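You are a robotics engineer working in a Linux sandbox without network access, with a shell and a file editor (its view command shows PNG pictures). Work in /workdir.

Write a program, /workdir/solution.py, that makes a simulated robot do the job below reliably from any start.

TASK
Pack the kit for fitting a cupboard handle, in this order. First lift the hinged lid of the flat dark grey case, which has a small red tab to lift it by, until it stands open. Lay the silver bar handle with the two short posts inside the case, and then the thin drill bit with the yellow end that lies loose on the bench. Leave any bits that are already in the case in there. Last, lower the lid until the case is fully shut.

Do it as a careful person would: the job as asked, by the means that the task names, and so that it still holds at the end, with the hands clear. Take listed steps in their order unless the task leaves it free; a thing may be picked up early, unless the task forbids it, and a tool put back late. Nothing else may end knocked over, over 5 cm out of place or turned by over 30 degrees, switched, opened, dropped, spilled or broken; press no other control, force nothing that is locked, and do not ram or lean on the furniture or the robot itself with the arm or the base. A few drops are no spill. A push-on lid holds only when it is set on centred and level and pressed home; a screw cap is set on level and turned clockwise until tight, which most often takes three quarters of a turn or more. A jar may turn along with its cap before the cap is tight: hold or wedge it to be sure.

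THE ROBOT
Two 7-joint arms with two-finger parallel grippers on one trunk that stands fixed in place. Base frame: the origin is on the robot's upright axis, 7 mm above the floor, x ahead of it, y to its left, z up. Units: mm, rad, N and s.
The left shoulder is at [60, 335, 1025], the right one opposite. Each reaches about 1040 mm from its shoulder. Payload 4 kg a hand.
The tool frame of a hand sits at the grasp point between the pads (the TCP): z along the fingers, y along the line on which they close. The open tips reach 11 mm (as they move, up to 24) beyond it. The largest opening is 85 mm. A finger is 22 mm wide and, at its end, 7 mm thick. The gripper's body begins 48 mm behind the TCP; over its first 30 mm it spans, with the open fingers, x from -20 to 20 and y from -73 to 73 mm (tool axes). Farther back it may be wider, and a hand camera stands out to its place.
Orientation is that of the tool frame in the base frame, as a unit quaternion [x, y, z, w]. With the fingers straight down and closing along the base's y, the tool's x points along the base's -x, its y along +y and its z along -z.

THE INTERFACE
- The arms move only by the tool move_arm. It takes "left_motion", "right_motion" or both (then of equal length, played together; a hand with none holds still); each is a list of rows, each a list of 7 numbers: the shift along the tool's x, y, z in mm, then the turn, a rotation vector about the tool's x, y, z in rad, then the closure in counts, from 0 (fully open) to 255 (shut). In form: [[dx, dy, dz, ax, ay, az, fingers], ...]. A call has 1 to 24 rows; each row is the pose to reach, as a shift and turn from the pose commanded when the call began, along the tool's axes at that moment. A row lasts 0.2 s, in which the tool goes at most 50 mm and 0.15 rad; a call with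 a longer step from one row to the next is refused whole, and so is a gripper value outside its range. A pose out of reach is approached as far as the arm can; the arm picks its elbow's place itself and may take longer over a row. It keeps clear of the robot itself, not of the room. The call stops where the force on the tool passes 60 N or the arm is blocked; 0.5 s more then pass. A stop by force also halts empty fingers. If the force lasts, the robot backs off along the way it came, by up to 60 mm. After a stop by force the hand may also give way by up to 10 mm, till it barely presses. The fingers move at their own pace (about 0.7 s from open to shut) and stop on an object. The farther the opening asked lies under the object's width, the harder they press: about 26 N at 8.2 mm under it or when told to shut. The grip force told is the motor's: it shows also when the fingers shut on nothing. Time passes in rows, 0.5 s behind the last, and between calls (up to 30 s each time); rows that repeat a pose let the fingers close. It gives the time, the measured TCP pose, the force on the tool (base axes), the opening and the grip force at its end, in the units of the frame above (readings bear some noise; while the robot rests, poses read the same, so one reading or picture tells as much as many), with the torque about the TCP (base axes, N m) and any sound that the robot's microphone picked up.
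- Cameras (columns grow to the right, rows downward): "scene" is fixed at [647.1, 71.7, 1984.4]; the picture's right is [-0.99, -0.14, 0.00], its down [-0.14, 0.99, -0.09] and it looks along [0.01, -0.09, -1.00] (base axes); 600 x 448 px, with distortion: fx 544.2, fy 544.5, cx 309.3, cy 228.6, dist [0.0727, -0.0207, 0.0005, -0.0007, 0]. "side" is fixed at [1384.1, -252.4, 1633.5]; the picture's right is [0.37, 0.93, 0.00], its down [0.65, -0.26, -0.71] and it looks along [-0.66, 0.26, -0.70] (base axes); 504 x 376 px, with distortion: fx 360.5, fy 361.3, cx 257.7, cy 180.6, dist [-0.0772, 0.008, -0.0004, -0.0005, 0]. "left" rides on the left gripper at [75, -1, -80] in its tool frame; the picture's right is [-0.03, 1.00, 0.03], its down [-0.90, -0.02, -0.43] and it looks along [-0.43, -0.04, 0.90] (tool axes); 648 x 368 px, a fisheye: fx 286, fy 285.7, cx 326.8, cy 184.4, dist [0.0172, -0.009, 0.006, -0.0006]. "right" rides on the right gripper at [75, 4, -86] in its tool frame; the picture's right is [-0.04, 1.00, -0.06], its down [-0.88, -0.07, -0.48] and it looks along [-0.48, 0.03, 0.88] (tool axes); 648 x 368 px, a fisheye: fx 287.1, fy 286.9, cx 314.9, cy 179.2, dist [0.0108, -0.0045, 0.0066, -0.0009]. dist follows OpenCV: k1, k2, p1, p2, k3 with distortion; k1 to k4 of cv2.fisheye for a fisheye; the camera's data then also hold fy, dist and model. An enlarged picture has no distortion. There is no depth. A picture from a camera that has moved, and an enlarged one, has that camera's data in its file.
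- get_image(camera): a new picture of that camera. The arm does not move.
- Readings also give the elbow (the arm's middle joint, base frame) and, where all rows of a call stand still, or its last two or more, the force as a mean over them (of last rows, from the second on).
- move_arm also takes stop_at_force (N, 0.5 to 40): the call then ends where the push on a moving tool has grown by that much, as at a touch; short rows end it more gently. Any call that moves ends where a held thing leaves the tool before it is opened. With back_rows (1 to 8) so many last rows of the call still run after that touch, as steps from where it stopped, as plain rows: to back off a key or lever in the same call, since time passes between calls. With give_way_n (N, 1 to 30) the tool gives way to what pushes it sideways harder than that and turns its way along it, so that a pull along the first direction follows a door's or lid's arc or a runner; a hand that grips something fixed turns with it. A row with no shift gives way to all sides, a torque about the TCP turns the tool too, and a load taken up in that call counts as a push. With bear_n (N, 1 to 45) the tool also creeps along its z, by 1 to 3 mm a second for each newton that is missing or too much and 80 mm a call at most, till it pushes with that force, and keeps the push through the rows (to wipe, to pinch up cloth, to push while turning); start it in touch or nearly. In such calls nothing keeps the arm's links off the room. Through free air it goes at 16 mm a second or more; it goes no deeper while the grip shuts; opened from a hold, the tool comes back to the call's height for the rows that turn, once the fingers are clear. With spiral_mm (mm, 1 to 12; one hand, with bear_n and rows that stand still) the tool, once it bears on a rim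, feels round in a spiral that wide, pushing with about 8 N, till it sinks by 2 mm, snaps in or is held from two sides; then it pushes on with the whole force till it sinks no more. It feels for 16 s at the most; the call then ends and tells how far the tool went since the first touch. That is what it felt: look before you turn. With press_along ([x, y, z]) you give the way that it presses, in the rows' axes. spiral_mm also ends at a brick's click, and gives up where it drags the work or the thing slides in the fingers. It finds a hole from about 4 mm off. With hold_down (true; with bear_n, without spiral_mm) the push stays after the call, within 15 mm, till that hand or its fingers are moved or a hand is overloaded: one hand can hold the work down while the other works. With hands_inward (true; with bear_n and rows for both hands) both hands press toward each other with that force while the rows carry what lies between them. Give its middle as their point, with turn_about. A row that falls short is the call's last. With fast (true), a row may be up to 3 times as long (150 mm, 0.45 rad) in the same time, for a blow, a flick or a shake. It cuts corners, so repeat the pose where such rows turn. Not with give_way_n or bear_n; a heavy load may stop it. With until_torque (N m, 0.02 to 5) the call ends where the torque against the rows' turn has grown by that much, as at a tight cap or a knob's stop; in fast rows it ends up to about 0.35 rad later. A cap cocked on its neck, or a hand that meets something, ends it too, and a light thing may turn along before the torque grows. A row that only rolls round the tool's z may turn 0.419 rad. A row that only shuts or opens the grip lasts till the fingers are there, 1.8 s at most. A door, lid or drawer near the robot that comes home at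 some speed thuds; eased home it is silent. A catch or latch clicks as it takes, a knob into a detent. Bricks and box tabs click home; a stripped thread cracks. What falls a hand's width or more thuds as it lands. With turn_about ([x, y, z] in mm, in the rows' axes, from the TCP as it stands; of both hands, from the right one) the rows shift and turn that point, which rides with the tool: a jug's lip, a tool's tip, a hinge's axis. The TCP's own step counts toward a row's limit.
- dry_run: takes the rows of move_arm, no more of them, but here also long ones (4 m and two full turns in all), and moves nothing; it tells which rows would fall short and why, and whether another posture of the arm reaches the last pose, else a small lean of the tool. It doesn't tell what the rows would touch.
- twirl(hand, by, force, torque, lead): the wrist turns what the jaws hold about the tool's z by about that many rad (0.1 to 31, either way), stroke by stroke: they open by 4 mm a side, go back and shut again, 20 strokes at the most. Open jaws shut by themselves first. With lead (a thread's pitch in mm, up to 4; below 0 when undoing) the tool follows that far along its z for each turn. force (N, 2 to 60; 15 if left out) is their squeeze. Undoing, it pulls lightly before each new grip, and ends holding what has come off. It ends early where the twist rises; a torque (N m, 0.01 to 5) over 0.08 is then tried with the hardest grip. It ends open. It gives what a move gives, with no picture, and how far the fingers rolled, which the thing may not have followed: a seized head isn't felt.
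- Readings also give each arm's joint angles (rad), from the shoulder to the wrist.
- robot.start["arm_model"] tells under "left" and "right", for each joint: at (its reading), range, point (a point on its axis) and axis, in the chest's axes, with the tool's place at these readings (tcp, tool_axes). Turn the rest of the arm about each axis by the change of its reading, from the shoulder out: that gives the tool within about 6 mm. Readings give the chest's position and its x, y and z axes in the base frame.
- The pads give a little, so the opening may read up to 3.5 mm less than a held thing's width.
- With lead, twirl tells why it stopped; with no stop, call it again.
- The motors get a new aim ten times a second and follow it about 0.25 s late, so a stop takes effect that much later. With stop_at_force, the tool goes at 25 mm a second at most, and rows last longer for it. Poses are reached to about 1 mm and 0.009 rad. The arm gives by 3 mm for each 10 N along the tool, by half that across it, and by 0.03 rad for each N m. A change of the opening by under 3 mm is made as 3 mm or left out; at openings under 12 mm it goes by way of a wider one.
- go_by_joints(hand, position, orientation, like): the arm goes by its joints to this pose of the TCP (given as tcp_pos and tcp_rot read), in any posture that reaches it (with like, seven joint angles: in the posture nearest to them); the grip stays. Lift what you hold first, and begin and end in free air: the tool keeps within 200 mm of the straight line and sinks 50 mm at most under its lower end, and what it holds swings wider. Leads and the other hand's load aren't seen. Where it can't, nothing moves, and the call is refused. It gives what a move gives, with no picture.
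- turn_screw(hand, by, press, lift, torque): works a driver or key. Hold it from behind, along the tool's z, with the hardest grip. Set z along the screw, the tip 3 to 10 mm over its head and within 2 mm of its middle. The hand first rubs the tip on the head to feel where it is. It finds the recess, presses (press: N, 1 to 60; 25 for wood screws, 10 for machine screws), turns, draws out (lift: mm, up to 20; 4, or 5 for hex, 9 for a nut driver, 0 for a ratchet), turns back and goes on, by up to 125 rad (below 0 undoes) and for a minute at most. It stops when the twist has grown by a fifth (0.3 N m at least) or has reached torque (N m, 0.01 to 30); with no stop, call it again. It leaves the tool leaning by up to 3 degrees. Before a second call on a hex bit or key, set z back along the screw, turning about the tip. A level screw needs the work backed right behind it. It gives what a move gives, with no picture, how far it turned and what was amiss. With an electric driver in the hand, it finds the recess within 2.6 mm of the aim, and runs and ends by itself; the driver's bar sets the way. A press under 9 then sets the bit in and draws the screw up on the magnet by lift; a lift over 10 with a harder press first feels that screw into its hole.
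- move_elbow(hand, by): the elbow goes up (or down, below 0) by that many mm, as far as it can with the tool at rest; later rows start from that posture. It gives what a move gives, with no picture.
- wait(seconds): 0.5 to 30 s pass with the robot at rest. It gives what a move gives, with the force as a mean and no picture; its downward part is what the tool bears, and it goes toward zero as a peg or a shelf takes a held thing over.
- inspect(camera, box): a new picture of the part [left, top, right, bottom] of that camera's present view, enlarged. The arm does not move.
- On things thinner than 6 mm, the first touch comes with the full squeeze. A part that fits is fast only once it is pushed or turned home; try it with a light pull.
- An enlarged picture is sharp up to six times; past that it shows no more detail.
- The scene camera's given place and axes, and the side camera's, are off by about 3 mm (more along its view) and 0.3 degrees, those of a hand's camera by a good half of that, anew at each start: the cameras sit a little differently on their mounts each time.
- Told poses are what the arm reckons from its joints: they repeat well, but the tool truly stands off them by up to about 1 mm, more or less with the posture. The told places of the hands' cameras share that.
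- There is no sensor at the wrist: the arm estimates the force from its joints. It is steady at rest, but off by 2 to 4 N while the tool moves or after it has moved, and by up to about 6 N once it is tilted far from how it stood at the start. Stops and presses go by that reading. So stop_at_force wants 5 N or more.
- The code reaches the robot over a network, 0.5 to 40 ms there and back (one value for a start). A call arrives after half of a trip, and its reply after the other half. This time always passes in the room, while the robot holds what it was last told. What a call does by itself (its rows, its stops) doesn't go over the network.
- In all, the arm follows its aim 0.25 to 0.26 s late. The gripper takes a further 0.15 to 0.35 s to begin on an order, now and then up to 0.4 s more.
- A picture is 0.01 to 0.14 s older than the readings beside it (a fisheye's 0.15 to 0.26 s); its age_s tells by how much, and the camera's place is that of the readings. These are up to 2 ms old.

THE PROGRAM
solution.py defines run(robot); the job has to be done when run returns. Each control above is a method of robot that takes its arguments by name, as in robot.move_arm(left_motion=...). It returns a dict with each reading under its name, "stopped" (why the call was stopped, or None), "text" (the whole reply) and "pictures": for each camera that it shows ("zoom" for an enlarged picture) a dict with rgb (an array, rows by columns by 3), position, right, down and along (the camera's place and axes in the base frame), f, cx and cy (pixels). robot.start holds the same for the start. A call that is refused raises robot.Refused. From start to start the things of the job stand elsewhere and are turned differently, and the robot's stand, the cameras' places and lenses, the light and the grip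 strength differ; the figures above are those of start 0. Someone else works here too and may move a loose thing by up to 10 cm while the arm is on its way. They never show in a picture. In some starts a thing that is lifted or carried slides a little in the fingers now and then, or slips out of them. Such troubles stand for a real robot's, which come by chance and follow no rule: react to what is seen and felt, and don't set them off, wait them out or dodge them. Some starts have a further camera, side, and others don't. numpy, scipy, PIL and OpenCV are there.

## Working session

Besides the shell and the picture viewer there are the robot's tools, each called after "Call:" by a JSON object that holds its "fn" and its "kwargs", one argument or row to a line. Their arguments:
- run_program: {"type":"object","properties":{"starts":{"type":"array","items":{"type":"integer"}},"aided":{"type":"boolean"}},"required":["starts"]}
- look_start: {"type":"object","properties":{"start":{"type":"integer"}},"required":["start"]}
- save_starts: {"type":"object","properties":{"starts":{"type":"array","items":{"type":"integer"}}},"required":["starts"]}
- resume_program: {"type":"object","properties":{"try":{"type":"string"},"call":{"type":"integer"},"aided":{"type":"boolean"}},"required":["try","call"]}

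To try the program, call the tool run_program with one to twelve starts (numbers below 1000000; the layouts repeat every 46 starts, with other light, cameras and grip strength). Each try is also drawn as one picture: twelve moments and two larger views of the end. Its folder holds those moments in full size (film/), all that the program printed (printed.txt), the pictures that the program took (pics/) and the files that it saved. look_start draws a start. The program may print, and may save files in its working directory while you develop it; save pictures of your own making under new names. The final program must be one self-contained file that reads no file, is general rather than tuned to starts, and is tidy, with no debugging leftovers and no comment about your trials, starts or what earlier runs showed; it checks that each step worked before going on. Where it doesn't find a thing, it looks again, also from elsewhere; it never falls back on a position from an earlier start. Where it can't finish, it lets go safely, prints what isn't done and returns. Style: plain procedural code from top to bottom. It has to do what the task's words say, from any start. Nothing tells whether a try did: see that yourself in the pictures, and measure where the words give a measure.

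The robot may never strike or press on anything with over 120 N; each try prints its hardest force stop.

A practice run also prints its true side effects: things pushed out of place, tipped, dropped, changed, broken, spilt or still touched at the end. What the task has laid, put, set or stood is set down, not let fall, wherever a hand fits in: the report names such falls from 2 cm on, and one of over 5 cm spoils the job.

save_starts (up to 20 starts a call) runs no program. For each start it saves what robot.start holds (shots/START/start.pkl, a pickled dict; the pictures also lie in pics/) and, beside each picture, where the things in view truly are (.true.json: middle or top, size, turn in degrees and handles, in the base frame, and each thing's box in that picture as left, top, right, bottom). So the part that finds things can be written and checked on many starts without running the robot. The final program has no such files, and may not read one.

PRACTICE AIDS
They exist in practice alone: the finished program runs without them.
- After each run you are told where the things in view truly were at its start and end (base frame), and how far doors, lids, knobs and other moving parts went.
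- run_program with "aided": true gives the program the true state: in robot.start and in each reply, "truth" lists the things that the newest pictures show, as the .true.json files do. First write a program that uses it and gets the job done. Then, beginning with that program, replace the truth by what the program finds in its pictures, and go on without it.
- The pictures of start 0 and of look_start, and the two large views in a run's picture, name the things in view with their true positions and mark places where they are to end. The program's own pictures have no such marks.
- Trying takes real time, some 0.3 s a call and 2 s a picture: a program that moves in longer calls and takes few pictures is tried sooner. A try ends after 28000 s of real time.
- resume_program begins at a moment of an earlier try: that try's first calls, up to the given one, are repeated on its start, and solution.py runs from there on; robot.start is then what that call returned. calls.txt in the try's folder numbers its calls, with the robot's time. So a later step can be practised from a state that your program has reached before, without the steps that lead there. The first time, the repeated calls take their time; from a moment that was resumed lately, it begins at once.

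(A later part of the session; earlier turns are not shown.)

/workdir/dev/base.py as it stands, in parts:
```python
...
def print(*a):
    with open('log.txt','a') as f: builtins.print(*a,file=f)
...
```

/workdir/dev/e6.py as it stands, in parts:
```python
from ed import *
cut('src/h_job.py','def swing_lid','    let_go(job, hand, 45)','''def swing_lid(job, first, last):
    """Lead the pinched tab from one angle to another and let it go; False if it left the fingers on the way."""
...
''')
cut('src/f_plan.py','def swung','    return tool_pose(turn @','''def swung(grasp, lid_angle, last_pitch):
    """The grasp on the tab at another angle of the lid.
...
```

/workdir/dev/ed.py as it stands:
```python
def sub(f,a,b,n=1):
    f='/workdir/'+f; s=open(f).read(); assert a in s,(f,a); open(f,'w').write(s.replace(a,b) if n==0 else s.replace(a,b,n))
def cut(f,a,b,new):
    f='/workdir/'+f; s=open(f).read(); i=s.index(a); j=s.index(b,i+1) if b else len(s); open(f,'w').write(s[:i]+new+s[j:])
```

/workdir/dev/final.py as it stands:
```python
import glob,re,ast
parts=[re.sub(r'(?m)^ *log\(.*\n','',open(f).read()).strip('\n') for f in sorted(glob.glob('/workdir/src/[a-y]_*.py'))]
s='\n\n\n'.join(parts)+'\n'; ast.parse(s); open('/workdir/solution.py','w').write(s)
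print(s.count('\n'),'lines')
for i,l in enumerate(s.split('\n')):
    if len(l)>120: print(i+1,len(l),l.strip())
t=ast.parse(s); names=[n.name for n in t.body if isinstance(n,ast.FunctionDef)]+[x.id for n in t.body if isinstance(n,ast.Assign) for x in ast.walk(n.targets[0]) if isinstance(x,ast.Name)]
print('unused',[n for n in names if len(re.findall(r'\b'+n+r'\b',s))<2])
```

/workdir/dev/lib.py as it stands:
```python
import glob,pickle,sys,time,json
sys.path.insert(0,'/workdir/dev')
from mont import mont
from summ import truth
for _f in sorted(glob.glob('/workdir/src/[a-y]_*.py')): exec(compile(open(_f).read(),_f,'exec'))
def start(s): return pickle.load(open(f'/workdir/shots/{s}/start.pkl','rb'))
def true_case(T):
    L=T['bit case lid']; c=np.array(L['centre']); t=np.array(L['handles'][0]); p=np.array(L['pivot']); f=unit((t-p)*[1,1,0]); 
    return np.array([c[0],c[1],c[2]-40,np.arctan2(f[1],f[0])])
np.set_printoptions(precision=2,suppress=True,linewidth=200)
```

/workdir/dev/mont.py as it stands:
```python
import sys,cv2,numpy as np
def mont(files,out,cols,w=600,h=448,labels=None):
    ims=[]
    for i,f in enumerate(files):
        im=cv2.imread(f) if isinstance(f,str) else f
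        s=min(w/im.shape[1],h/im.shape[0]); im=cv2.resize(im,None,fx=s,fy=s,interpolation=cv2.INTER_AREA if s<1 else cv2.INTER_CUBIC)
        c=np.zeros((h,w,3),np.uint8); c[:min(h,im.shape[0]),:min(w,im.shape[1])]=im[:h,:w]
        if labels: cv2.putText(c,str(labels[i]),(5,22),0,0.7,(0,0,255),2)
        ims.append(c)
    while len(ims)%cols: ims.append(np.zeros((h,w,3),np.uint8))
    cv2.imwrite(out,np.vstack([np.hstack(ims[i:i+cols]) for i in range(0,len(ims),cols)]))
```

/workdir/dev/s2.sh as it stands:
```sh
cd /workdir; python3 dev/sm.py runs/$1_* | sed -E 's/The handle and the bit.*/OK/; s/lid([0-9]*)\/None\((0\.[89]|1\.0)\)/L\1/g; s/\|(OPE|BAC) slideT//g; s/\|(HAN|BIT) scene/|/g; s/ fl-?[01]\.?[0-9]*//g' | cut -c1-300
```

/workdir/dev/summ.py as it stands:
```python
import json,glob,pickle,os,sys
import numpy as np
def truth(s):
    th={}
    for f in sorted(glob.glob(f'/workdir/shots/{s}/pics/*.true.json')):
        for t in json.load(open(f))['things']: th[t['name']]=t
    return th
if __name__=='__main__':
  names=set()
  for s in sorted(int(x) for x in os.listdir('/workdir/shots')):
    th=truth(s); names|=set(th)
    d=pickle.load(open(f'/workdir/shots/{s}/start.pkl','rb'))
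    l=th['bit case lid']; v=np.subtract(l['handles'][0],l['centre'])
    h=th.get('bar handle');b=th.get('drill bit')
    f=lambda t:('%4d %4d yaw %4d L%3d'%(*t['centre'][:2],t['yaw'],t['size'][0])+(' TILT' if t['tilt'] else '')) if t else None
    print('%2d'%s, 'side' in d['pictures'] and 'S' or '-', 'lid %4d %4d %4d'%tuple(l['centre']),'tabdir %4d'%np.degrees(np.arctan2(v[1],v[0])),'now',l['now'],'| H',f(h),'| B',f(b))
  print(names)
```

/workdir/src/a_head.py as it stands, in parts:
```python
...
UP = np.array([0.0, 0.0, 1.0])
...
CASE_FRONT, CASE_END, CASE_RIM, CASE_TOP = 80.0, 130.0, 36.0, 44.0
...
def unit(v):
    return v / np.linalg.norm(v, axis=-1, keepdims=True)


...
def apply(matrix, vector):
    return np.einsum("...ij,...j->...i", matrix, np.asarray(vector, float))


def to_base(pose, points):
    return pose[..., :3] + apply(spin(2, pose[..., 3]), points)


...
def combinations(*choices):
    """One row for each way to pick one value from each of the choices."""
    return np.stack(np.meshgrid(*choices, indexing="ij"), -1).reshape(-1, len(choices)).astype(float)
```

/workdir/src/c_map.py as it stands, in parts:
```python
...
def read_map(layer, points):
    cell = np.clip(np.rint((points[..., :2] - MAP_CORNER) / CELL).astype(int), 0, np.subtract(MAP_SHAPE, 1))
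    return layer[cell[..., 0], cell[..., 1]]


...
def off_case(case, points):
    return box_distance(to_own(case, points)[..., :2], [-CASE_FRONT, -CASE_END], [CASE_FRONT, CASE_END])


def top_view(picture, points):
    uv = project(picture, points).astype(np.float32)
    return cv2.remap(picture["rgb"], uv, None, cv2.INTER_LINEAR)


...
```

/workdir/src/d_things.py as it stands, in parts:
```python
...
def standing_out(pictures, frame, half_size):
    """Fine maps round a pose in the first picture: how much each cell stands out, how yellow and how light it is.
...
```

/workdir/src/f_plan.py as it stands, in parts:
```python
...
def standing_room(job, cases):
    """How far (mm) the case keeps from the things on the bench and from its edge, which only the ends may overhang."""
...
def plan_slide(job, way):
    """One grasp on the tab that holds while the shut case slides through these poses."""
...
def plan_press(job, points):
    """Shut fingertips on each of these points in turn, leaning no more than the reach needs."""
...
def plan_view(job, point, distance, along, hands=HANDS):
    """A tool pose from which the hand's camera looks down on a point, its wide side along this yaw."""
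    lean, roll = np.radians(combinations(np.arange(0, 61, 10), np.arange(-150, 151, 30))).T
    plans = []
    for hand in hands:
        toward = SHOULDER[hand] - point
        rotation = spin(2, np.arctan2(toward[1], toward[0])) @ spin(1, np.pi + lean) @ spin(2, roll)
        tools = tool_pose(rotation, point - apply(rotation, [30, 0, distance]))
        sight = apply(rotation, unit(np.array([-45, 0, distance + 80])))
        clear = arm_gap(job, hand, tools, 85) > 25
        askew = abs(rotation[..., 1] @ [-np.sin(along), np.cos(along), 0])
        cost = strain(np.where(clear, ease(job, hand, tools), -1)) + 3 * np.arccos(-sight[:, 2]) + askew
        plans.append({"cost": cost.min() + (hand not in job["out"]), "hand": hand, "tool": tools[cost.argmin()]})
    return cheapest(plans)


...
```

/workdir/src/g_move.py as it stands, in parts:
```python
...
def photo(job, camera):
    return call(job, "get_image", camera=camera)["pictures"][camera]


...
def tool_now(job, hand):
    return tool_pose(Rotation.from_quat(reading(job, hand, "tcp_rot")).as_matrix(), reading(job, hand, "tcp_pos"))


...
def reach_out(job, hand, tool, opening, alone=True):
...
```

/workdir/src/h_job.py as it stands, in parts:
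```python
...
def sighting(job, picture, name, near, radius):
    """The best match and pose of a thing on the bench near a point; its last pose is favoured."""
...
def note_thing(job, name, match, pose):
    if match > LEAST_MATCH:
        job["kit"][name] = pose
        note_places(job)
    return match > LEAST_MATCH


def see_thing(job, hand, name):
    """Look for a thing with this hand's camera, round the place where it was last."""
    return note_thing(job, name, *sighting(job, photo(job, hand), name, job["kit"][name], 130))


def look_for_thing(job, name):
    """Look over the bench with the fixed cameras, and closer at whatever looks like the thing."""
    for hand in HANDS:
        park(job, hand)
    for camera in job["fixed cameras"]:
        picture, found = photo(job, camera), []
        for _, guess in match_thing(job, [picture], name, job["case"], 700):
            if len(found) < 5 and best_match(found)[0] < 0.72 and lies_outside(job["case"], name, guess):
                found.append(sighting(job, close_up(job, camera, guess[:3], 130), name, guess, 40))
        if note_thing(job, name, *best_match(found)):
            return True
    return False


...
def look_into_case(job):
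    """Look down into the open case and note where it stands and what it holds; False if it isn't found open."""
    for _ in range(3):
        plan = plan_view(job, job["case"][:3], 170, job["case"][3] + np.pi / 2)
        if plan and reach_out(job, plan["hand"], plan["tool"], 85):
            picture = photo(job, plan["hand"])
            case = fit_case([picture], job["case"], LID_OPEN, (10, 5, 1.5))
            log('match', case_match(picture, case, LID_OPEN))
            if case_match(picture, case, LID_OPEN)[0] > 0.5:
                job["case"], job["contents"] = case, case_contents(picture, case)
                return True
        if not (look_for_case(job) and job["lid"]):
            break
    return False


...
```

```bash
cd /workdir; dev/s2.sh 056
```

```text
1034:  relT11 L98 L99 | s0.89 laid6 !carry scene fallen0.83/0.79 sh0 scene s0.83 s0.64 laid5 sh3232 | s0.87 laid1 sh820 |SHU L98 pr6.2  OK
1035:  relT8 L100 L100 | s0.54 scene s0.91 s0.67 laid-3 !carry scene fallen0.20/0.80 drawF sh0 scene s1.02 s0.83 laid3 sh2972 | s0.98 laid0 sh936 |SHU L100 pr5.8  OK
1036:  relT9 L100 scene L100 | s0.81 laid2 scene sh1936 | s0.71 laid5 scene sh984 |SHU L99 pr5.8  OK
1037:  relT9 L97 L96 | notran s0.76 drawT s0.6 scene s0.9 s0.97 laid6 sh2860 | s0.95 laid2 sh880 |SHU L97 !take_standing_tab L99 pr6.5  OK
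1038:  relT12 L98 L99 | notran s0.97 drawT s0.94 laid5 sh3968 | s0.88 laid1 sh1424 |SHU L99 pr6.4  OK
1039: |OPE nowork drawT slideT SLIP@50 SLIP@50 relF0 relT3 L98 L98 | s1.0 laid5 sh3128 | s1.03 laid2 sh1112 |SHU L99 pr4.2  drawT OK
1040:  relT8 L100 L100 | notran s0.48 scene s0.98 notran s0.47 drawF notran s0.53 scene s0.97 notran s0.46 drawF notran s0.47 scene s0.97 notran s0.44 drawT s0.83 s1.0 laid8 sh2348 | s0.98 laid2 sh780 |SHU L99 pr5.9  OK
1041:  relT8 L101 L101 | s0.88 laid6 sh2712 | s1.0 laid2 sh988 |SHU L101 pr5.6  OK
1042:  relT7 L99 L100 | s0.8 laid5 sh3144 | s1.0 laid2 sh748 |SHU L99 pr5.8  OK
1043:  relT5 L98 L98 | s0.89 SLIP@75 laid48 !carry scene fallen0.61/0.52 sh0 scene s0.9 s0.93 laid5 sh3096 | s0.93 laid0 sh1380 |SHU L98 pr5.9  OK
1044:  relT6 L97 L98 | s0.89 laid7 sh3316 | s1.01 laid2 sh1188 |SHU L97 pr4.0  OK
1045:  relT8 L97 L97 | s1.02 laid1 sh2392 | s0.89 laid3 sh1164 |SHU L97 pr5.8  OK
```

```bash
cd /workdir; grep -B3 -m1 "held thing left" runs/056_start1039/log.txt | cut -c1-80,120-260; echo; grep -B3 "^laid 6" runs/056_start1034/log.txt | cut -c1-85; echo; grep "^match" runs/056_start1036/log.txt | tr '\n' ' '; echo; grep -E "^see handle|n[0-9]+ t.*stop_at_force': 7" runs/056_start1040/log.txt | sed -n 3,16p | cut -c1-72; cd dev; grep -B1 "^see handle \[(0.4" ../runs/056_start1040/log.txt | grep PIC | cut -c1-16 | tr '\n' ' ';  grep -B1 "^see handle \[(0.54" ../runs/056_start1035/log.txt | grep PIC | cut -c1-16; cat vw.py
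```

```text
  49 move l n1 t126 [565.5  35.2 905.8] F [-7.7 12.8 -3.2] w 51.3 5.6 q [-0.3  0
  49 move r n1 t126 [567.2  30.7 879.8] F [  6.7 -16.8  -4.3] w 0.0 22.8 q [ 0.1
lift -1.8 push 16.5 [ 4.7 -6.7  1.9] [-2.5  7.   3. ] [  6.4 -15.2  -2. ] lead 7
  50 move l n1 t127 [565.2  35.2 908.3] F [-1.4 -0.4 -1.7] w 26.1 28.2 q [-0.3  d in row 1 (left hand): the held thing left the tool; the commanded pose is now the measured one']

  70 move r n1 t161 [ 764.8 -141.6  946.1] F [ 0.4  0.2 -0.2] w 36.0 0.1 q [ 0.3  0.9
  71 move r n3 t162 [ 783.2 -146.5  919. ] F [ 0.   0.5 -0.3] w 36.0 0.1 q [ 0.3  1. 
  72 move r n13 t165 [ 783.6 -145.8  890.3] F [-0.6  0.8  2.2] w 36.0 0.1 q [ 0.3  1.
laid 6.114384851621253 [-0.6  0.8  2.2]

match [0.5 0.9] match [0.3 0.9] match [0.5 0. ] match [0.6 0. ] match [0.5 0. ] match [0.6 0. ] match [0.5 0. ] match [0.6 0. ] match [0.4 0.9] match [0.3 1. ] match [0.5 0.9] 
see handle [(0.48, array([ 863.2, -102.1,  854.5,  311.7])), (0.21, arra
see handle [(0.98, array([ 873.5, -108.7,  854.5,  314. ])), (0.41, arra
see handle [(0.47, array([ 863. , -101.7,  854.5,  311.5])), (0.28, arra
  79 move r n9 t191 [ 874.6 -109.8  881.3] F [-0.3 -2.1  3.3] w 0.0 30.6
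see handle [(0.53, array([ 856. , -103.3,  854.5,  313. ])), (0.29, arra
see handle [(0.97, array([ 870. , -112.5,  854.5,  312.8])), (0.31, arra
see handle [(0.46, array([ 859.6, -105.3,  854.5,  311.1])), (0.24, arra
  92 move r n9 t218 [ 870.3 -113.7  881.1] F [-1.3 -0.9  2. ] w 0.0 20.6
see handle [(0.47, array([ 855.5, -107.6,  854.5,  308.9])), (0.26, arra
see handle [(0.97, array([ 865.8, -116.1,  854.5,  311.5])), (0.19, arra
see handle [(0.44, array([ 862.9, -117.3,  854.5,  311.7])), (0.26, arra
  105 move r n9 t245 [ 865.4 -119.6  892.3] F [-1.1  0.1  0.6] w 0.0 30.
see handle [(0.83, array([822. , -66. , 854.5, 318.5])), (-0.24, array([
see handle [(1.0, array([822.8, -67.8, 854.5, 318.7])), (0.42, array([83
  PIC 13 right T   PIC 16 right T   PIC 20 right T   PIC 21 right T   PIC 24 right T   PIC 13 right T
import sys,pickle,cv2,numpy as np
from PIL import Image
ims=[]
for a in sys.argv[1:]:
    if not a.isdigit(): d='/workdir/runs/'+a.split('/')[-1]; continue
    i=pickle.load(open(f'{d}/view{int(a):02d}.pkl','rb'))['picture']['rgb']; k=min(1,400/i.shape[0]); ims.append(cv2.resize(i,None,fx=k,fy=k,interpolation=cv2.INTER_AREA))
H=max(i.shape[0] for i in ims); W=max(i.shape[1] for i in ims); n=max(1,1400//W)
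ims=[np.pad(i,((0,H-i.shape[0]),(0,W-i.shape[1]),(0,0))) for i in ims]
while len(ims)%n: ims.append(0*ims[0])
Image.fromarray(np.vstack([np.hstack(ims[i:i+n]) for i in range(0,len(ims),n)])).save('/workdir/dev/m0.png')
```

```bash
cd /workdir; cat > dev/hv.py <<'E'
exec(open('/workdir/dev/lib.py').read())
from PIL import Image
rows=[]
for d,n,pose in (('056_start1040',13,[873.5,-108.7,854.5,np.radians(314)]),('056_start1035',13,None)):
    v=pickle.load(open(f'/workdir/runs/{d}/view{n:02d}.pkl','rb')); p=v['picture']; pose=np.array(pose) if pose else v['kit']['handle']
    fr=pose+[0,0,6,0]; x,y=np.arange(-120,121,1.),np.arange(-60,61,1.)
    tv=top_view(p,to_base(fr,combinations(x,y,[0])).reshape(len(x),-1,3)); s=standing_out([p],fr,(120,60))[0]
    s=cv2.cvtColor(cv2.resize((s*255).astype(np.uint8),tv.shape[1::-1]),cv2.COLOR_GRAY2RGB)
    rows.append(np.hstack([cv2.resize(p['rgb'],(424,241),interpolation=cv2.INTER_AREA),tv,s]))
Image.fromarray(np.hstack(rows)).save('/workdir/dev/m0.png')
E
python3 dev/hv.py
```

```text
(no output)
```

View /workdir/dev/m0.png

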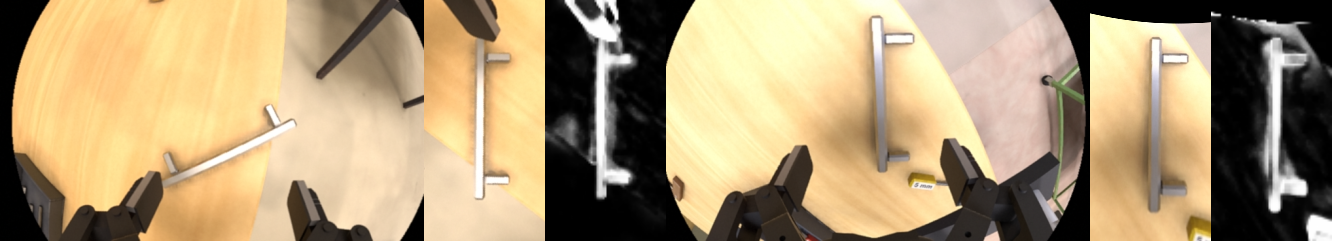

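```bash
cd /workdir; grep -E "^  72 move" runs/056_start1034/log.txt | cut -c110-330; grep "^see" runs/056_start1034/log.txt | sed -n 4,8p | cut -c1-66; cat runs/0[2-5]*/log.txt | grep -E "^match.* -?0\.[ 01]\]" | sed -E 's/match \[ *([-0-9.]+).*/\1/' | sort | uniq -c | tr -s ' ' | tr '\n' ';'; grep -lE "^match \[ ?0\.[3-6] +-?0\. \]" runs/0[2-5]*/log.txt | cut -d/ -f2 | tr '\n' ' '; echo; grep -B1 -E "^match \[0.5 0. \]" runs/056_start1036/log.txt | grep PIC | cut -c1-16; grep -B5 "take_standing_tab \[\] -> False" runs/056_start1037/log.txt | head -2 | cut -c1-75;  grep -B2 "take_standing_tab \[\] -> True" runs/056_start1037/log.txt | cut -c1-75; python3 -c "
import pickle,numpy as np;p=pickle.load(open('/workdir/runs/056_start1037/state_raise.pkl','rb'))['job']['lifting'];print(p['pinch'][:3,2],np.degrees(p['last pitch']))"; cd dev; python3 vw.py 056_start1036 $(grep -B1 -E "^match \[0.5 0. \]" ../runs/056_start1036/log.txt | grep -m1 PIC | awk '{print $2}') 056_start1037 $(grep -B1 "^lid seen 97" ../runs/056_start1037/log.txt | grep PIC | tail -1 | awk '{print $2}')
```

```text
.5] {'stop_at_force': 7} ["stopped in row 13 (right hand): the force on the tool changed by as much as was asked; the commanded pose now lies on the row's line, as far along as the tool got"]
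see fallen 0.83 0.79 [ 853.2 -180.   853.9  165.9] [-5.4 -0.   0. 
see handle [(0.83, array([ 853.4, -180.4,  853.9,  345.8])), (0.18
see handle [(0.64, array([ 840.1, -175.8,  853.9,  344.7])), (0.35
see bit [(0.87, array([ 624. , -217.7,  853.9,  105.7])), (0.33, a
 7 0.1; 5 0.2; 1 0.3; 14 0.4; 20 0.5; 38 0.6; 66 0.7; 192 0.8; 53 0.9;022_start27 022_start9 023_start11 023_start5 023_start7 024_start18 024_start5 025_start26 034_start31 034_start34 034_start39 034_start41 045_start35 049_start39 050_start70 050_start89 054_start1012 054_start1015 054_start1019 054_start1021 055_start1022 055_start1024 055_start1032 056_start1035 056_start1036 056_start1039 056_start1040 056_start1042 056_start1044 
  PIC 11 right T
  PIC 16 right T
  PIC 21 right T
  118 move l n15 t262 [ 581.5  423.1 1068.2] F [-0.1 -1.9 -0.2] w 62.0 0.0 
  119 move l n1 t263 [ 581.5  423.6 1067.5] F [ 0.6 -1.7 -1.3] w 0.0 32.5 q
  133 move l n15 t282 [ 580.4  433.6 1064.9] F [ 0.1 -1.3 -0.8] w 62.3 0.0 
  134 move l n1 t284 [ 580.3  433.5 1066.2] F [1.6 1.5 3.1] w 49.6 43.5 q [
take_standing_tab [] -> True case [576.7 334.1 842.8 -92.4] real 618
[ 0.57357644  0.         -0.81915204] -28.0
```

View /workdir/dev/m0.png

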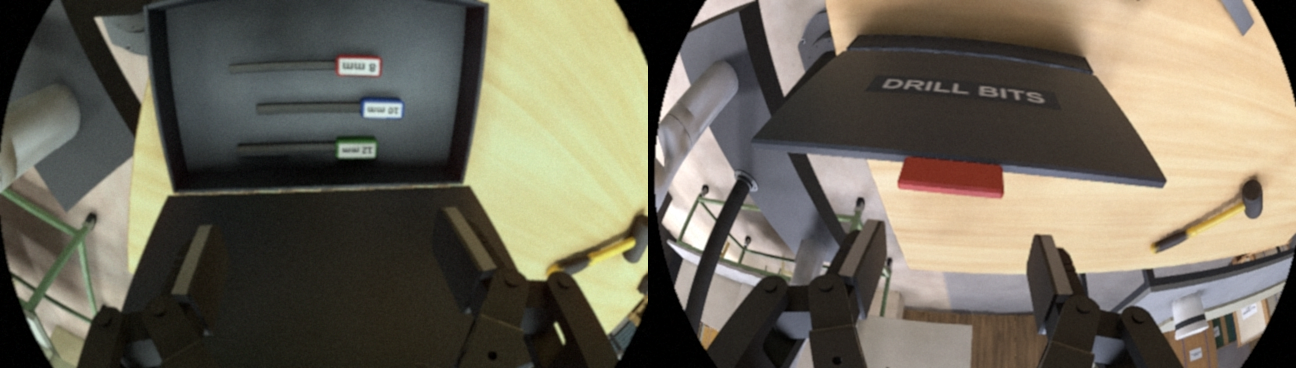

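```bash
cd /workdir/dev; cp -r ../src /tmp/src_v056; python3 - <<'E'
from ed import *
H='src/h_job.py'; F='src/f_plan.py'
sub(F,'apply(rotation, [30, 0, distance])','apply(rotation, [10, 0, distance])')
sub(F,'unit(np.array([-45, 0, distance + 80]))','unit(np.array([-65, 0, distance + 80]))')
sub(H,'LID_OPEN)[0] > 0.5:','LID_OPEN)[0] > 0.45:')
cut(H,'def see_thing','def look_for_thing','''def see_thing(job, hand, name):
    """Look for a thing round its last place with this hand's camera: as the hand stands, or else from farther off."""
    last, tool = job["kit"][name], tool_now(job, hand)
    if note_thing(job, name, *sighting(job, photo(job, hand), name, last, 130)):
        return True
    plan = plan_view(job, last[:3], 140, last[3], [hand])
    return (plan and reach_out(job, hand, plan["tool"], 85)
            and note_thing(job, name, *sighting(job, photo(job, hand), name, last, 130))
            and reach_out(job, hand, tool, 85))


''')
E
cd ..; python3 dev/final.py; dev/build.sh dev/tail.py; python3 - <<'E'
exec(open('/workdir/dev/lib.py').read())
o=[]
for f in sorted(glob.glob('runs/05[456]*/state_handle.pkl')):
    j=pickle.load(open(f,'rb'))['job']; j={k:(v.astype(float) if k.startswith('to ') else v) for k,v in j.items()}
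    p=plan_view(j,j['case'][:3],170,j['case'][3]+np.pi/2); h=j['kit']['handle']; q=plan_view(j,h[:3],140,h[3],['right'])
    o.append('%s:%s/%s'%(f.split('start')[1][2:4], p and round(p['cost'],1), q and round(q['cost'],1)))
print(' '.join(o))
E
```

```text
1650 lines
unused []
1738 solution.py
12:1.0/2.8 13:1.0/1.8 14:0.8/2.2 15:0.9/1.2 16:1.0/2.0 17:0.9/1.8 18:0.8/1.8 19:0.9/2.1 20:0.9/1.8 21:0.9/1.6 48:0.9/1.5 52:0.7/2.8 22:0.9/2.0 23:0.9/1.9 24:1.0/1.5 25:0.8/1.8 26:0.8/2.2 27:0.8/1.8 28:0.9/1.5 29:0.9/1.8 30:0.9/1.8 31:0.9/1.8 32:1.0/1.9 33:0.8/2.0 34:0.9/2.0 35:0.9/1.6 36:0.8/1.1 37:0.8/1.7 38:1.0/1.4 39:1.0/1.5 40:1.0/2.0 41:0.9/1.9 42:0.8/1.1 43:1.0/2.0 44:1.0/1.5 45:1.0/2.2
```

Call:
{"fn": "run_program", "kwargs": {
  "starts": [1040,1036,1046,1047,1049,1050,1051,1053,1054,1055,1056,1057]
}}

```text
start 1040: the program ran to its end; ended at 380 s after 168 calls; force stops 0; side effects: none; picture: runs/057_start1040/film.png
truly, at the start (base frame, mm): bit case lid middle [771.0, 306.0, 895.0], turned to -0.0 degrees (shut 0.0, open 100.0); bar handle middle [876.0, -103.0, 860.0], turned -46.0 degrees; bit case top [771.0, 305.0, 859.0], turned 168.0 degrees; drill bit middle [698.0, -17.0, 863.0], turned 81.0 degrees
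truly, at the end (base frame, mm): bit case lid middle [771.0, 305.0, 895.0], turned to -0.0 degrees (shut 0.0, open 100.0); bar handle middle [787.0, 339.0, 868.0], turned 167.0 degrees; bit case top [771.0, 303.0, 859.0], turned 167.0 degrees; drill bit middle [720.0, 311.0, 867.0], turned -16.0 degrees
truly, parts that move: bit case lid turns from 0 (shut) to 100 (open) degrees: -0 at the start, -0 to 100 on the way, -0 at the end
The handle and the bit are in the case, and the lid is shut.

start 1036: the program ran to its end; ended at 380 s after 165 calls; force stops 0; side effects: none; picture: runs/057_start1036/film.png
truly, at the start (base frame, mm): bit case lid middle [663.0, -699.0, 890.0], turned to -0.0 degrees (shut 0.0, open 100.0); bar handle middle [505.0, -930.0, 856.0], turned -36.0 degrees; bit case top [664.0, -699.0, 854.0], turned -110.0 degrees; drill bit middle [350.0, -758.0, 858.0], turned 178.0 degrees; sealant cartridge middle [466.0, 291.0, 907.0], turned -49.0 degrees
truly, at the end (base frame, mm): bit case lid middle [664.0, -700.0, 890.0], turned to -0.0 degrees (shut 0.0, open 100.0); bar handle middle [629.0, -675.0, 860.0], turned -110.0 degrees; bit case top [665.0, -701.0, 854.0], turned -110.0 degrees; drill bit middle [628.0, -784.0, 862.0], turned -21.0 degrees; sealant cartridge middle [466.0, 291.0, 907.0], turned -49.0 degrees; sealant cartridge middle [391.0, 378.0, 907.0], turned -52.0 degrees
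truly, parts that move: bit case lid turns from 0 (shut) to 100 (open) degrees: -0 at the start, -0 to 100 on the way, -0 at the end
The handle and the bit are in the case, and the lid is shut.

start 1046: the program ran to its end; ended at 356 s after 155 calls; force stops 0; side effects: none; picture: runs/057_start1046/film.png
truly, at the start (base frame, mm): bit case lid middle [815.0, 216.0, 884.0], turned to -0.0 degrees (shut 0.0, open 100.0); bar handle middle [823.0, -89.0, 851.0], turned -153.0 degrees; bit case top [814.0, 215.0, 849.0], turned 133.0 degrees; drill bit middle [675.0, -72.0, 853.0], turned 87.0 degrees
truly, at the end (base frame, mm): bit case lid middle [808.0, 217.0, 884.0], turned to -0.0 degrees (shut 0.0, open 100.0); bar handle middle [841.0, 232.0, 859.0], turned 128.0 degrees; bit case top [807.0, 216.0, 849.0], turned 129.0 degrees; drill bit middle [769.0, 256.0, 857.0], turned -52.0 degrees
truly, parts that move: bit case lid turns from 0 (shut) to 100 (open) degrees: -0 at the start, -0 to 98.6 on the way, -0 at the end
The handle and the bit are in the case, and the lid is shut.

start 1047: the program ran to its end; ended at 319 s after 143 calls; force stops 0; side effects: none; picture: runs/057_start1047/film.png
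truly, at the start (base frame, mm): bit case lid middle [847.0, 276.0, 889.0], turned to -0.0 degrees (shut 0.0, open 100.0); bar handle middle [643.0, -105.0, 855.0], turned -91.0 degrees; bit case top [849.0, 276.0, 853.0], turned -80.0 degrees; drill bit middle [474.0, -54.0, 857.0], turned -78.0 degrees
truly, at the end (base frame, mm): bit case lid middle [846.0, 276.0, 889.0], turned to -0.0 degrees (shut 0.0, open 100.0); bar handle middle [809.0, 276.0, 863.0], turned -79.0 degrees; bit case top [847.0, 276.0, 853.0], turned -79.0 degrees; drill bit middle [856.0, 226.0, 864.0], turned 86.0 degrees
truly, parts that move: bit case lid turns from 0 (shut) to 100 (open) degrees: -0 at the start, -0 to 100 on the way, -0 at the end
The handle and the bit are in the case, and the lid is shut.

start 1049: the program ran to its end; ended at 319 s after 136 calls; force stops 0; side effects: none; picture: runs/057_start1049/film.png
truly, at the start (base frame, mm): bit case lid middle [597.0, -21.0, 888.0], turned to -0.0 degrees (shut 0.0, open 100.0); bar handle middle [659.0, -303.0, 854.0], turned -40.0 degrees; bit case top [598.0, -22.0, 852.0], turned -153.0 degrees; drill bit middle [530.0, -282.0, 856.0], turned 76.0 degrees; bit case middle [598.0, -22.0, 866.0], turned -153.0 degrees
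truly, at the end (base frame, mm): bit case lid middle [597.0, -21.0, 888.0], turned to -0.0 degrees (shut 0.0, open 100.0); bar handle middle [585.0, 14.0, 862.0], turned -152.0 degrees; bit case top [598.0, -22.0, 852.0], turned -152.0 degrees; drill bit middle [550.0, -52.0, 860.0], turned 28.0 degrees; sealant cartridge middle [108.0, 531.0, 906.0], turned -5.0 degrees; spray can middle [15.0, 548.0, 1298.0], turned -5.0 degrees
truly, parts that move: bit case lid turns from 0 (shut) to 100 (open) degrees: -0 at the start, -0 to 97.8 on the way, -0 at the end
The handle and the bit are in the case, and the lid is shut.

start 1050: the program ran to its end; ended at 366 s after 164 calls; force stops 0; side effects: none; picture: runs/057_start1050/film.png
truly, at the start (base frame, mm): bit case lid middle [775.0, 171.0, 891.0], turned to -0.0 degrees (shut 0.0, open 100.0); bar handle middle [746.0, -135.0, 857.0], turned -104.0 degrees; bit case top [775.0, 170.0, 855.0], turned 157.0 degrees; drill bit middle [746.0, 7.0, 859.0], turned -36.0 degrees
truly, at the end (base frame, mm): bit case lid middle [769.0, 173.0, 891.0], turned to -0.0 degrees (shut 0.0, open 100.0); bar handle middle [793.0, 202.0, 861.0], turned 153.0 degrees; bit case top [769.0, 172.0, 855.0], turned 152.0 degrees; drill bit middle [813.0, 150.0, 863.0], turned 153.0 degrees
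truly, parts that move: bit case lid turns from 0 (shut) to 100 (open) degrees: -0 at the start, -0 to 100 on the way, -0 at the end
The handle and the bit are in the case, and the lid is shut.

start 1051: the program ran to its end; ended at 317 s after 139 calls; force stops 0; side effects: none; picture: runs/057_start1051/film.png
truly, at the start (base frame, mm): bit case lid middle [540.0, 408.0, 890.0], turned to -0.0 degrees (shut 0.0, open 100.0); bar handle middle [770.0, 84.0, 856.0], turned -87.0 degrees; bit case top [540.0, 410.0, 854.0], turned -16.0 degrees; drill bit middle [565.0, -158.0, 858.0], turned 4.0 degrees; bit case middle [540.0, 410.0, 868.0], turned -16.0 degrees
truly, at the end (base frame, mm): bit case lid middle [541.0, 410.0, 890.0], turned to -0.0 degrees (shut 0.0, open 100.0); bar handle middle [525.0, 377.0, 860.0], turned -17.0 degrees; bit case top [541.0, 411.0, 854.0], turned -17.0 degrees; drill bit middle [588.0, 401.0, 862.0], turned 163.0 degrees; drill bit middle [547.0, 392.0, 861.0], turned -15.0 degrees; drill bit middle [537.0, 431.0, 861.0], turned -17.0 degrees; bit case middle [541.0, 411.0, 868.0], turned -17.0 degrees; drill bit middle [567.0, 460.0, 861.0], turned -16.0 degrees
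truly, parts that move: bit case lid turns from 0 (shut) to 100 (open) degrees: -0 at the start, -0 to 100 on the way, -0 at the end
The handle and the bit are in the case, and the lid is shut.

start 1053: the program ran to its end; ended at 319 s after 142 calls; force stops 0; side effects: none; picture: runs/057_start1053/film.png
truly, at the start (base frame, mm): bit case lid middle [733.0, 97.0, 890.0], turned to -0.0 degrees (shut 0.0, open 100.0); bar handle middle [746.0, -188.0, 856.0], turned -59.0 degrees; bit case top [732.0, 97.0, 854.0], turned 89.0 degrees; drill bit middle [603.0, -169.0, 858.0], turned -129.0 degrees
truly, at the end (base frame, mm): bit case lid middle [733.0, 97.0, 890.0], turned to -0.0 degrees (shut 0.0, open 100.0); bar handle middle [766.0, 90.0, 864.0], turned 89.0 degrees; bit case top [731.0, 97.0, 854.0], turned 89.0 degrees; drill bit middle [728.0, 148.0, 862.0], turned -90.0 degrees; screw box middle [61.0, 623.0, 1237.0], turned -4.0 degrees; sealant cartridge middle [45.0, 577.0, 907.0], turned -1.0 degrees
truly, parts that move: bit case lid turns from 0 (shut) to 100 (open) degrees: -0 at the start, -0 to 99.7 on the way, -0 at the end
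The handle and the bit are in the case, and the lid is shut.

start 1054: the program ran to its end; ended at 348 s after 154 calls; force stops 0; side effects: none; picture: runs/057_start1054/film.png
truly, at the start (base frame, mm): bit case lid middle [822.0, 1.0, 889.0], turned to -0.0 degrees (shut 0.0, open 100.0); bar handle middle [767.0, -221.0, 854.0], turned 7.0 degrees; bit case top [821.0, 2.0, 853.0], turned 51.0 degrees; drill bit middle [609.0, -227.0, 857.0], turned 100.0 degrees
truly, at the end (base frame, mm): bit case lid middle [824.0, 2.0, 889.0], turned to -0.0 degrees (shut 0.0, open 100.0); bar handle middle [848.0, -25.0, 862.0], turned 50.0 degrees; bit case top [823.0, 3.0, 853.0], turned 50.0 degrees; drill bit middle [851.0, 45.0, 861.0], turned -130.0 degrees; screw box middle [86.0, 617.0, 1236.0], turned -5.0 degrees; sealant cartridge middle [69.0, 571.0, 906.0], turned -2.0 degrees; spray can middle [-25.0, 583.0, 1299.0], turned -2.0 degrees
truly, parts that move: bit case lid turns from 0 (shut) to 100 (open) degrees: -0 at the start, -0 to 99.9 on the way, -0 at the end
The handle and the bit are in the case, and the lid is shut.

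start 1055: the program ran to its end; ended at 53 s after 19 calls; force stops 0; side effects: none; picture: runs/057_start1055/film.png
truly, at the start (base frame, mm): bit case lid middle [901.0, 109.0, 883.0], turned to -0.0 degrees (shut 0.0, open 100.0); bar handle middle [791.0, -224.0, 849.0], turned 109.0 degrees; bit case top [900.0, 110.0, 847.0], turned 40.0 degrees; drill bit middle [688.0, -45.0, 851.0], turned 172.0 degrees
truly, at the end (base frame, mm): bit case lid middle [901.0, 109.0, 883.0], turned to -0.0 degrees (shut 0.0, open 100.0); bar handle middle [791.0, -224.0, 849.0], turned 109.0 degrees; bit case top [900.0, 110.0, 847.0], turned 40.0 degrees; drill bit middle [688.0, -45.0, 851.0], turned 172.0 degrees; screw box middle [106.0, 590.0, 1231.0], turned -4.0 degrees; spray can middle [-4.0, 554.0, 1293.0], turned 0.0 degrees; sealant cartridge middle [90.0, 544.0, 901.0], turned -1.0 degrees
truly, parts that move: bit case lid turns from 0 (shut) to 100 (open) degrees: -0 at the start, -0 to -0 on the way, -0 at the end
Not done: the handle isn't in the case; the bit isn't in the case.

start 1056: the program ran to its end; ended at 427 s after 181 calls; force stops 0; side effects: none; picture: runs/057_start1056/film.png
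truly, at the start (base frame, mm): bit case lid middle [592.0, 285.0, 891.0], turned to -0.0 degrees (shut 0.0, open 100.0); bar handle middle [781.0, -37.0, 857.0], turned 178.0 degrees; bit case top [592.0, 286.0, 855.0], turned 8.0 degrees; drill bit middle [599.0, -98.0, 859.0], turned -8.0 degrees; bit case middle [592.0, 286.0, 869.0], turned 8.0 degrees
truly, at the end (base frame, mm): bit case lid middle [591.0, 286.0, 891.0], turned to -0.0 degrees (shut 0.0, open 100.0); bar handle middle [589.0, 251.0, 865.0], turned -171.0 degrees; bit case top [591.0, 288.0, 855.0], turned 9.0 degrees; drill bit middle [635.0, 299.0, 863.0], turned -172.0 degrees; drill bit middle [579.0, 303.0, 862.0], turned 9.0 degrees; drill bit middle [594.0, 341.0, 862.0], turned 9.0 degrees; drill bit middle [605.0, 272.0, 862.0], turned 9.0 degrees; bit case middle [591.0, 288.0, 869.0], turned 9.0 degrees
truly, parts that move: bit case lid turns from 0 (shut) to 100 (open) degrees: -0 at the start, -0 to 100 on the way, -0 at the end
The handle and the bit are in the case, and the lid is shut.

start 1057: the program ran to its end; ended at 289 s after 135 calls; force stops 0; side effects: none; picture: runs/057_start1057/film.png
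truly, at the start (base frame, mm): bit case lid middle [602.0, 388.0, 894.0], turned to -0.0 degrees (shut 0.0, open 100.0); bar handle middle [739.0, -125.0, 860.0], turned 111.0 degrees; bit case top [604.0, 388.0, 858.0], turned -65.0 degrees; drill bit middle [571.0, -8.0, 862.0], turned 109.0 degrees; bit case middle [604.0, 388.0, 872.0], turned -65.0 degrees
truly, at the end (base frame, mm): bit case lid middle [601.0, 388.0, 894.0], turned to -0.0 degrees (shut 0.0, open 100.0); bar handle middle [567.0, 383.0, 868.0], turned -64.0 degrees; bit case top [603.0, 389.0, 858.0], turned -65.0 degrees; drill bit middle [632.0, 340.0, 866.0], turned 115.0 degrees; screw box middle [38.0, 689.0, 1241.0], turned 4.0 degrees; drill bit middle [592.0, 372.0, 865.0], turned -65.0 degrees; bit case middle [603.0, 389.0, 872.0], turned -65.0 degrees; drill bit middle [614.0, 405.0, 865.0], turned -65.0 degrees; spray can middle [-60.0, 602.0, 1304.0], turned 5.0 degrees
truly, parts that move: bit case lid turns from 0 (shut) to 100 (open) degrees: -0 at the start, -0 to 100 on the way, -0 at the end
The handle and the bit are in the case, and the lid is shut.
```

```bash
cd /workdir; dev/s2.sh 057; cat runs/057*/log.txt | grep -E "^match.* -?0\.[ 01]\]" | sed -E 's/match \[ *([-0-9.]+).*/\1/' | sort | uniq -c | tr -s ' ' | tr '\n' ';'
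```

```text
1036:  relT7 L100 L100 | s0.77 laid-3 !carry scene fallen0.91/0.88 sh0 scene s0.92 s0.84 laid2 sh2200 | s0.84 laid5 sh1096 |SHU L100 pr5.6  OK
1040:  relT8 L99 L99 | notran s0.46 s0.93 drawF notran s0.69 notran s0.79 drawT s0.98 laid7 sh2296 | s1.01 laid5 sh992 |SHU L99 pr5.9  OK
1046:  relT3 L97 L96 | s0.97 SLIP@74 laid39 !carry scene fallen0.40/0.45 sh0 scene s1.05 s0.96 laid2 sh3456 | s0.93 laid3 sh1008 |SHU L97  OK
1047:  relT5 L99 L99 | s0.8 laid8 sh3536 | s0.89 laid2 sh1132 |SHU L98 pr4.9  OK
1049:  relT3 L96 L96 | s0.75 laid6 sh3680 | s0.83 laid2 sh844 |SHU L96  OK
1050:  relT6 L99 L98 | s0.91 laid-3 !carry scene fallen0.42/0.81 drawF sh0 scene s0.88 s0.88 laid0 sh2788 | s0.88 laid2 sh1316 |SHU L98 pr5.9  OK
1051:  relT8 L98 L98 | s1.0 laid-1 sh2072 | s0.95 laid2 sh1332 |SHU L98 pr5.5  OK
1053:  relT6 L99 L100 | s0.62 laid5 sh3856 | s0.94 laid4 sh916 |SHU L98 pr5.8  OK
1054: |OPE nowork drawT slideT relT6 L99 L98 | s0.94 laid5 sh3196 | s0.78 laid2 sh1032 |SHU lid98/None(0.7) pr5.8  drawT OK
1055: |OPE nowork nodraw Not done: the handle isn't in the case; the bit isn't in the case.
1056:  relT4 L99 L98 | s0.89 SLIP@73 laid48 !carry scene fallen0.47/0.84 laid-12 scene fallen0.50/0.71 drawT scene fallen0.88/0.86 sh0 scene s0.9 s0.9 laid6 sh3292 | s1.01 laid4 sh1492 |SHU L99 pr4.6  OK
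1057:  relT4 L98 L99 | s1.0 laid6 sh3724 | s1.0 laid1 sh1168 |SHU L99  OK
 11 0.7; 21 0.8; 5 0.9;
```

```bash
cd /workdir; cat > dev/mp.py <<'E'
exec(open('/workdir/dev/lib.py').read())
from PIL import Image
def load(d,st='open'):
    j=pickle.load(open(f'/workdir/runs/{d}/state_{st}.pkl','rb'))['job']; return {k:(v.astype(float) if k.startswith('to ') else v) for k,v in j.items()}
def draw(d):
    j=load(d); p=pickle.load(open(f'/workdir/runs/{d}/view01.pkl','rb'))['picture']; c=j['case']
    pts=combinations(np.arange(1250,350,-2.5),np.arange(500,-400,-2.5),[c[2]]).reshape(360,360,3); im=top_view(p,pts).copy()
    for m,col in ((read_map(j['to clutter'],pts)==0,(255,0,0)),(read_map(j['to edge'],pts)>0,(0,0,255)),(read_map(j['to kit'],pts)==0,(0,160,0)),(off_case(c,pts)<0,(255,255,255))):
        im[m&~ndimage.binary_erosion(m)]=col
    print(d,c*[1,1,1,57.3],j['sector'],standing_room(j,c)); return im
if __name__=='__main__' and len(sys.argv)>1: Image.fromarray(np.hstack([draw(d) for d in sys.argv[1:]])).save('/workdir/dev/m0.png')
E
python3 dev/mp.py 057_start1055 050_start89 057_start1054
```

```text
057_start1055 [897.47 111.11 843.13 309.62] {'left': np.float64(-0.12029547692795413), 'right': np.float64(-0.06807645825799948)} 47.15625
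050_start89 [900.08 109.97 842.43 309.69] {'left': np.float64(-0.07677189126977804), 'right': np.float64(-0.056757157822093396)} 50.0
057_start1054 [823.28  -1.26 848.92 320.62] {'left': np.float64(-0.11575921772081071), 'right': np.float64(-0.09886551040870036)} 57.65625
```

View /workdir/dev/m0.png

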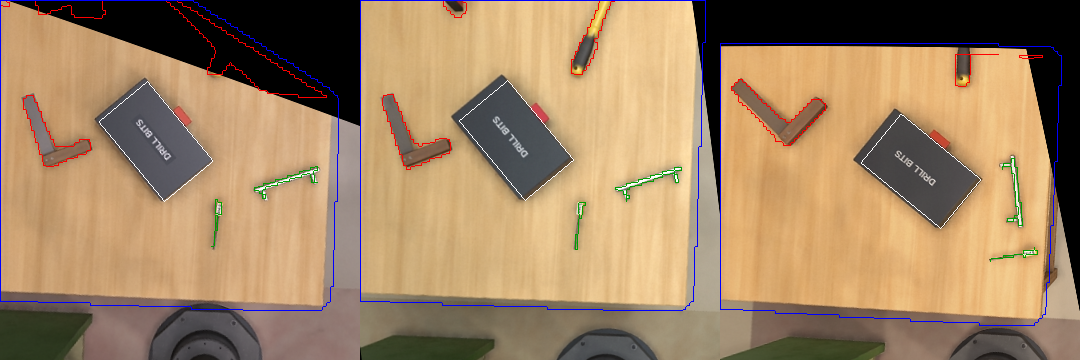

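```bash
cd /workdir; cat > dev/pd.py <<'E'
import sys; sys.argv=sys.argv[:1]
exec(open('/workdir/dev/mp.py').read())
for d in ('057_start1055','050_start89','057_start1054','056_start1039','055_start1026'):
    job=load(d); pose=job['case']
    length, heading = combinations(np.arange(40, 301, 20), np.radians(np.arange(0, 360, 15))).T
    goals = pose + np.column_stack([np.cos(heading), np.sin(heading), 0 * length, 0 * length]) * length[:, None]
    ways = np.linspace(pose, goals, 12, axis=1); room=standing_room(job,ways); o=[]
    for i in np.flatnonzero(room.min(1)>=10):
        s=plan_slide(job,goals[i:i+1])
        if s:
            p=plan_press(job, ways[i,:,:3]+30*unit(goals[i,:3]-pose[:3])+CASE_TOP*UP)
            o.append((-room[i,-1],'%d@%d r%d/%d s%.1f p%s'%(length[i],np.degrees(heading[i]),room[i].min(),room[i,-1],s['cost'],p and round(p['cost'],1))))
    print(d,len(o),'; '.join(x[1] for x in sorted(o)[:7]))
E
python3 dev/pd.py
```

```text
057_start1055 8 60@210 r24/24 s1.9 p0.6; 60@195 r24/24 s1.4 p0.6; 40@180 r22/22 s2.1 p0.5; 60@180 r20/20 s1.3 p0.5; 80@180 r20/20 s0.7 p0.5; 40@165 r18/18 s2.0 p0.5; 40@150 r11/11 s2.1 p0.5
050_start89 9 60@195 r31/32 s1.5 p0.7; 60@210 r31/31 s2.0 p0.6; 40@180 r25/25 s2.3 p0.6; 80@180 r20/20 s0.8 p0.6; 60@180 r20/20 s1.3 p0.6; 40@165 r18/18 s2.2 p0.6; 80@195 r16/16 s1.1 p0.7
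057_start1054 107 140@135 r57/141 s0.1 p0.4; 100@135 r57/138 s0.3 p0.4; 120@135 r57/138 s0.3 p0.4; 160@135 r57/138 s0.1 p0.4; 80@135 r57/127 s0.5 p0.4; 120@150 r57/124 s0.3 p0.4; 80@119 r57/122 s0.6 p0.5
056_start1039 72 40@90 r96/115 s1.9 p0.5; 60@90 r96/105 s1.7 p0.5; 40@105 r96/104 s1.4 p0.5; 60@105 r96/96 s1.1 p0.5; 40@119 r92/95 s1.2 p0.5; 60@119 r89/91 s0.6 p0.5; 80@90 r89/89 s1.5 p0.5
055_start1026 72 260@180 r65/109 s0.0 p1.0; 240@180 r65/105 s0.0 p0.9; 220@180 r65/99 s0.0 p0.8; 200@180 r65/94 s0.0 p0.7; 60@210 r65/93 s1.3 p0.4; 60@225 r65/93 s1.6 p0.4; 180@180 r65/92 s0.0 p0.6
```

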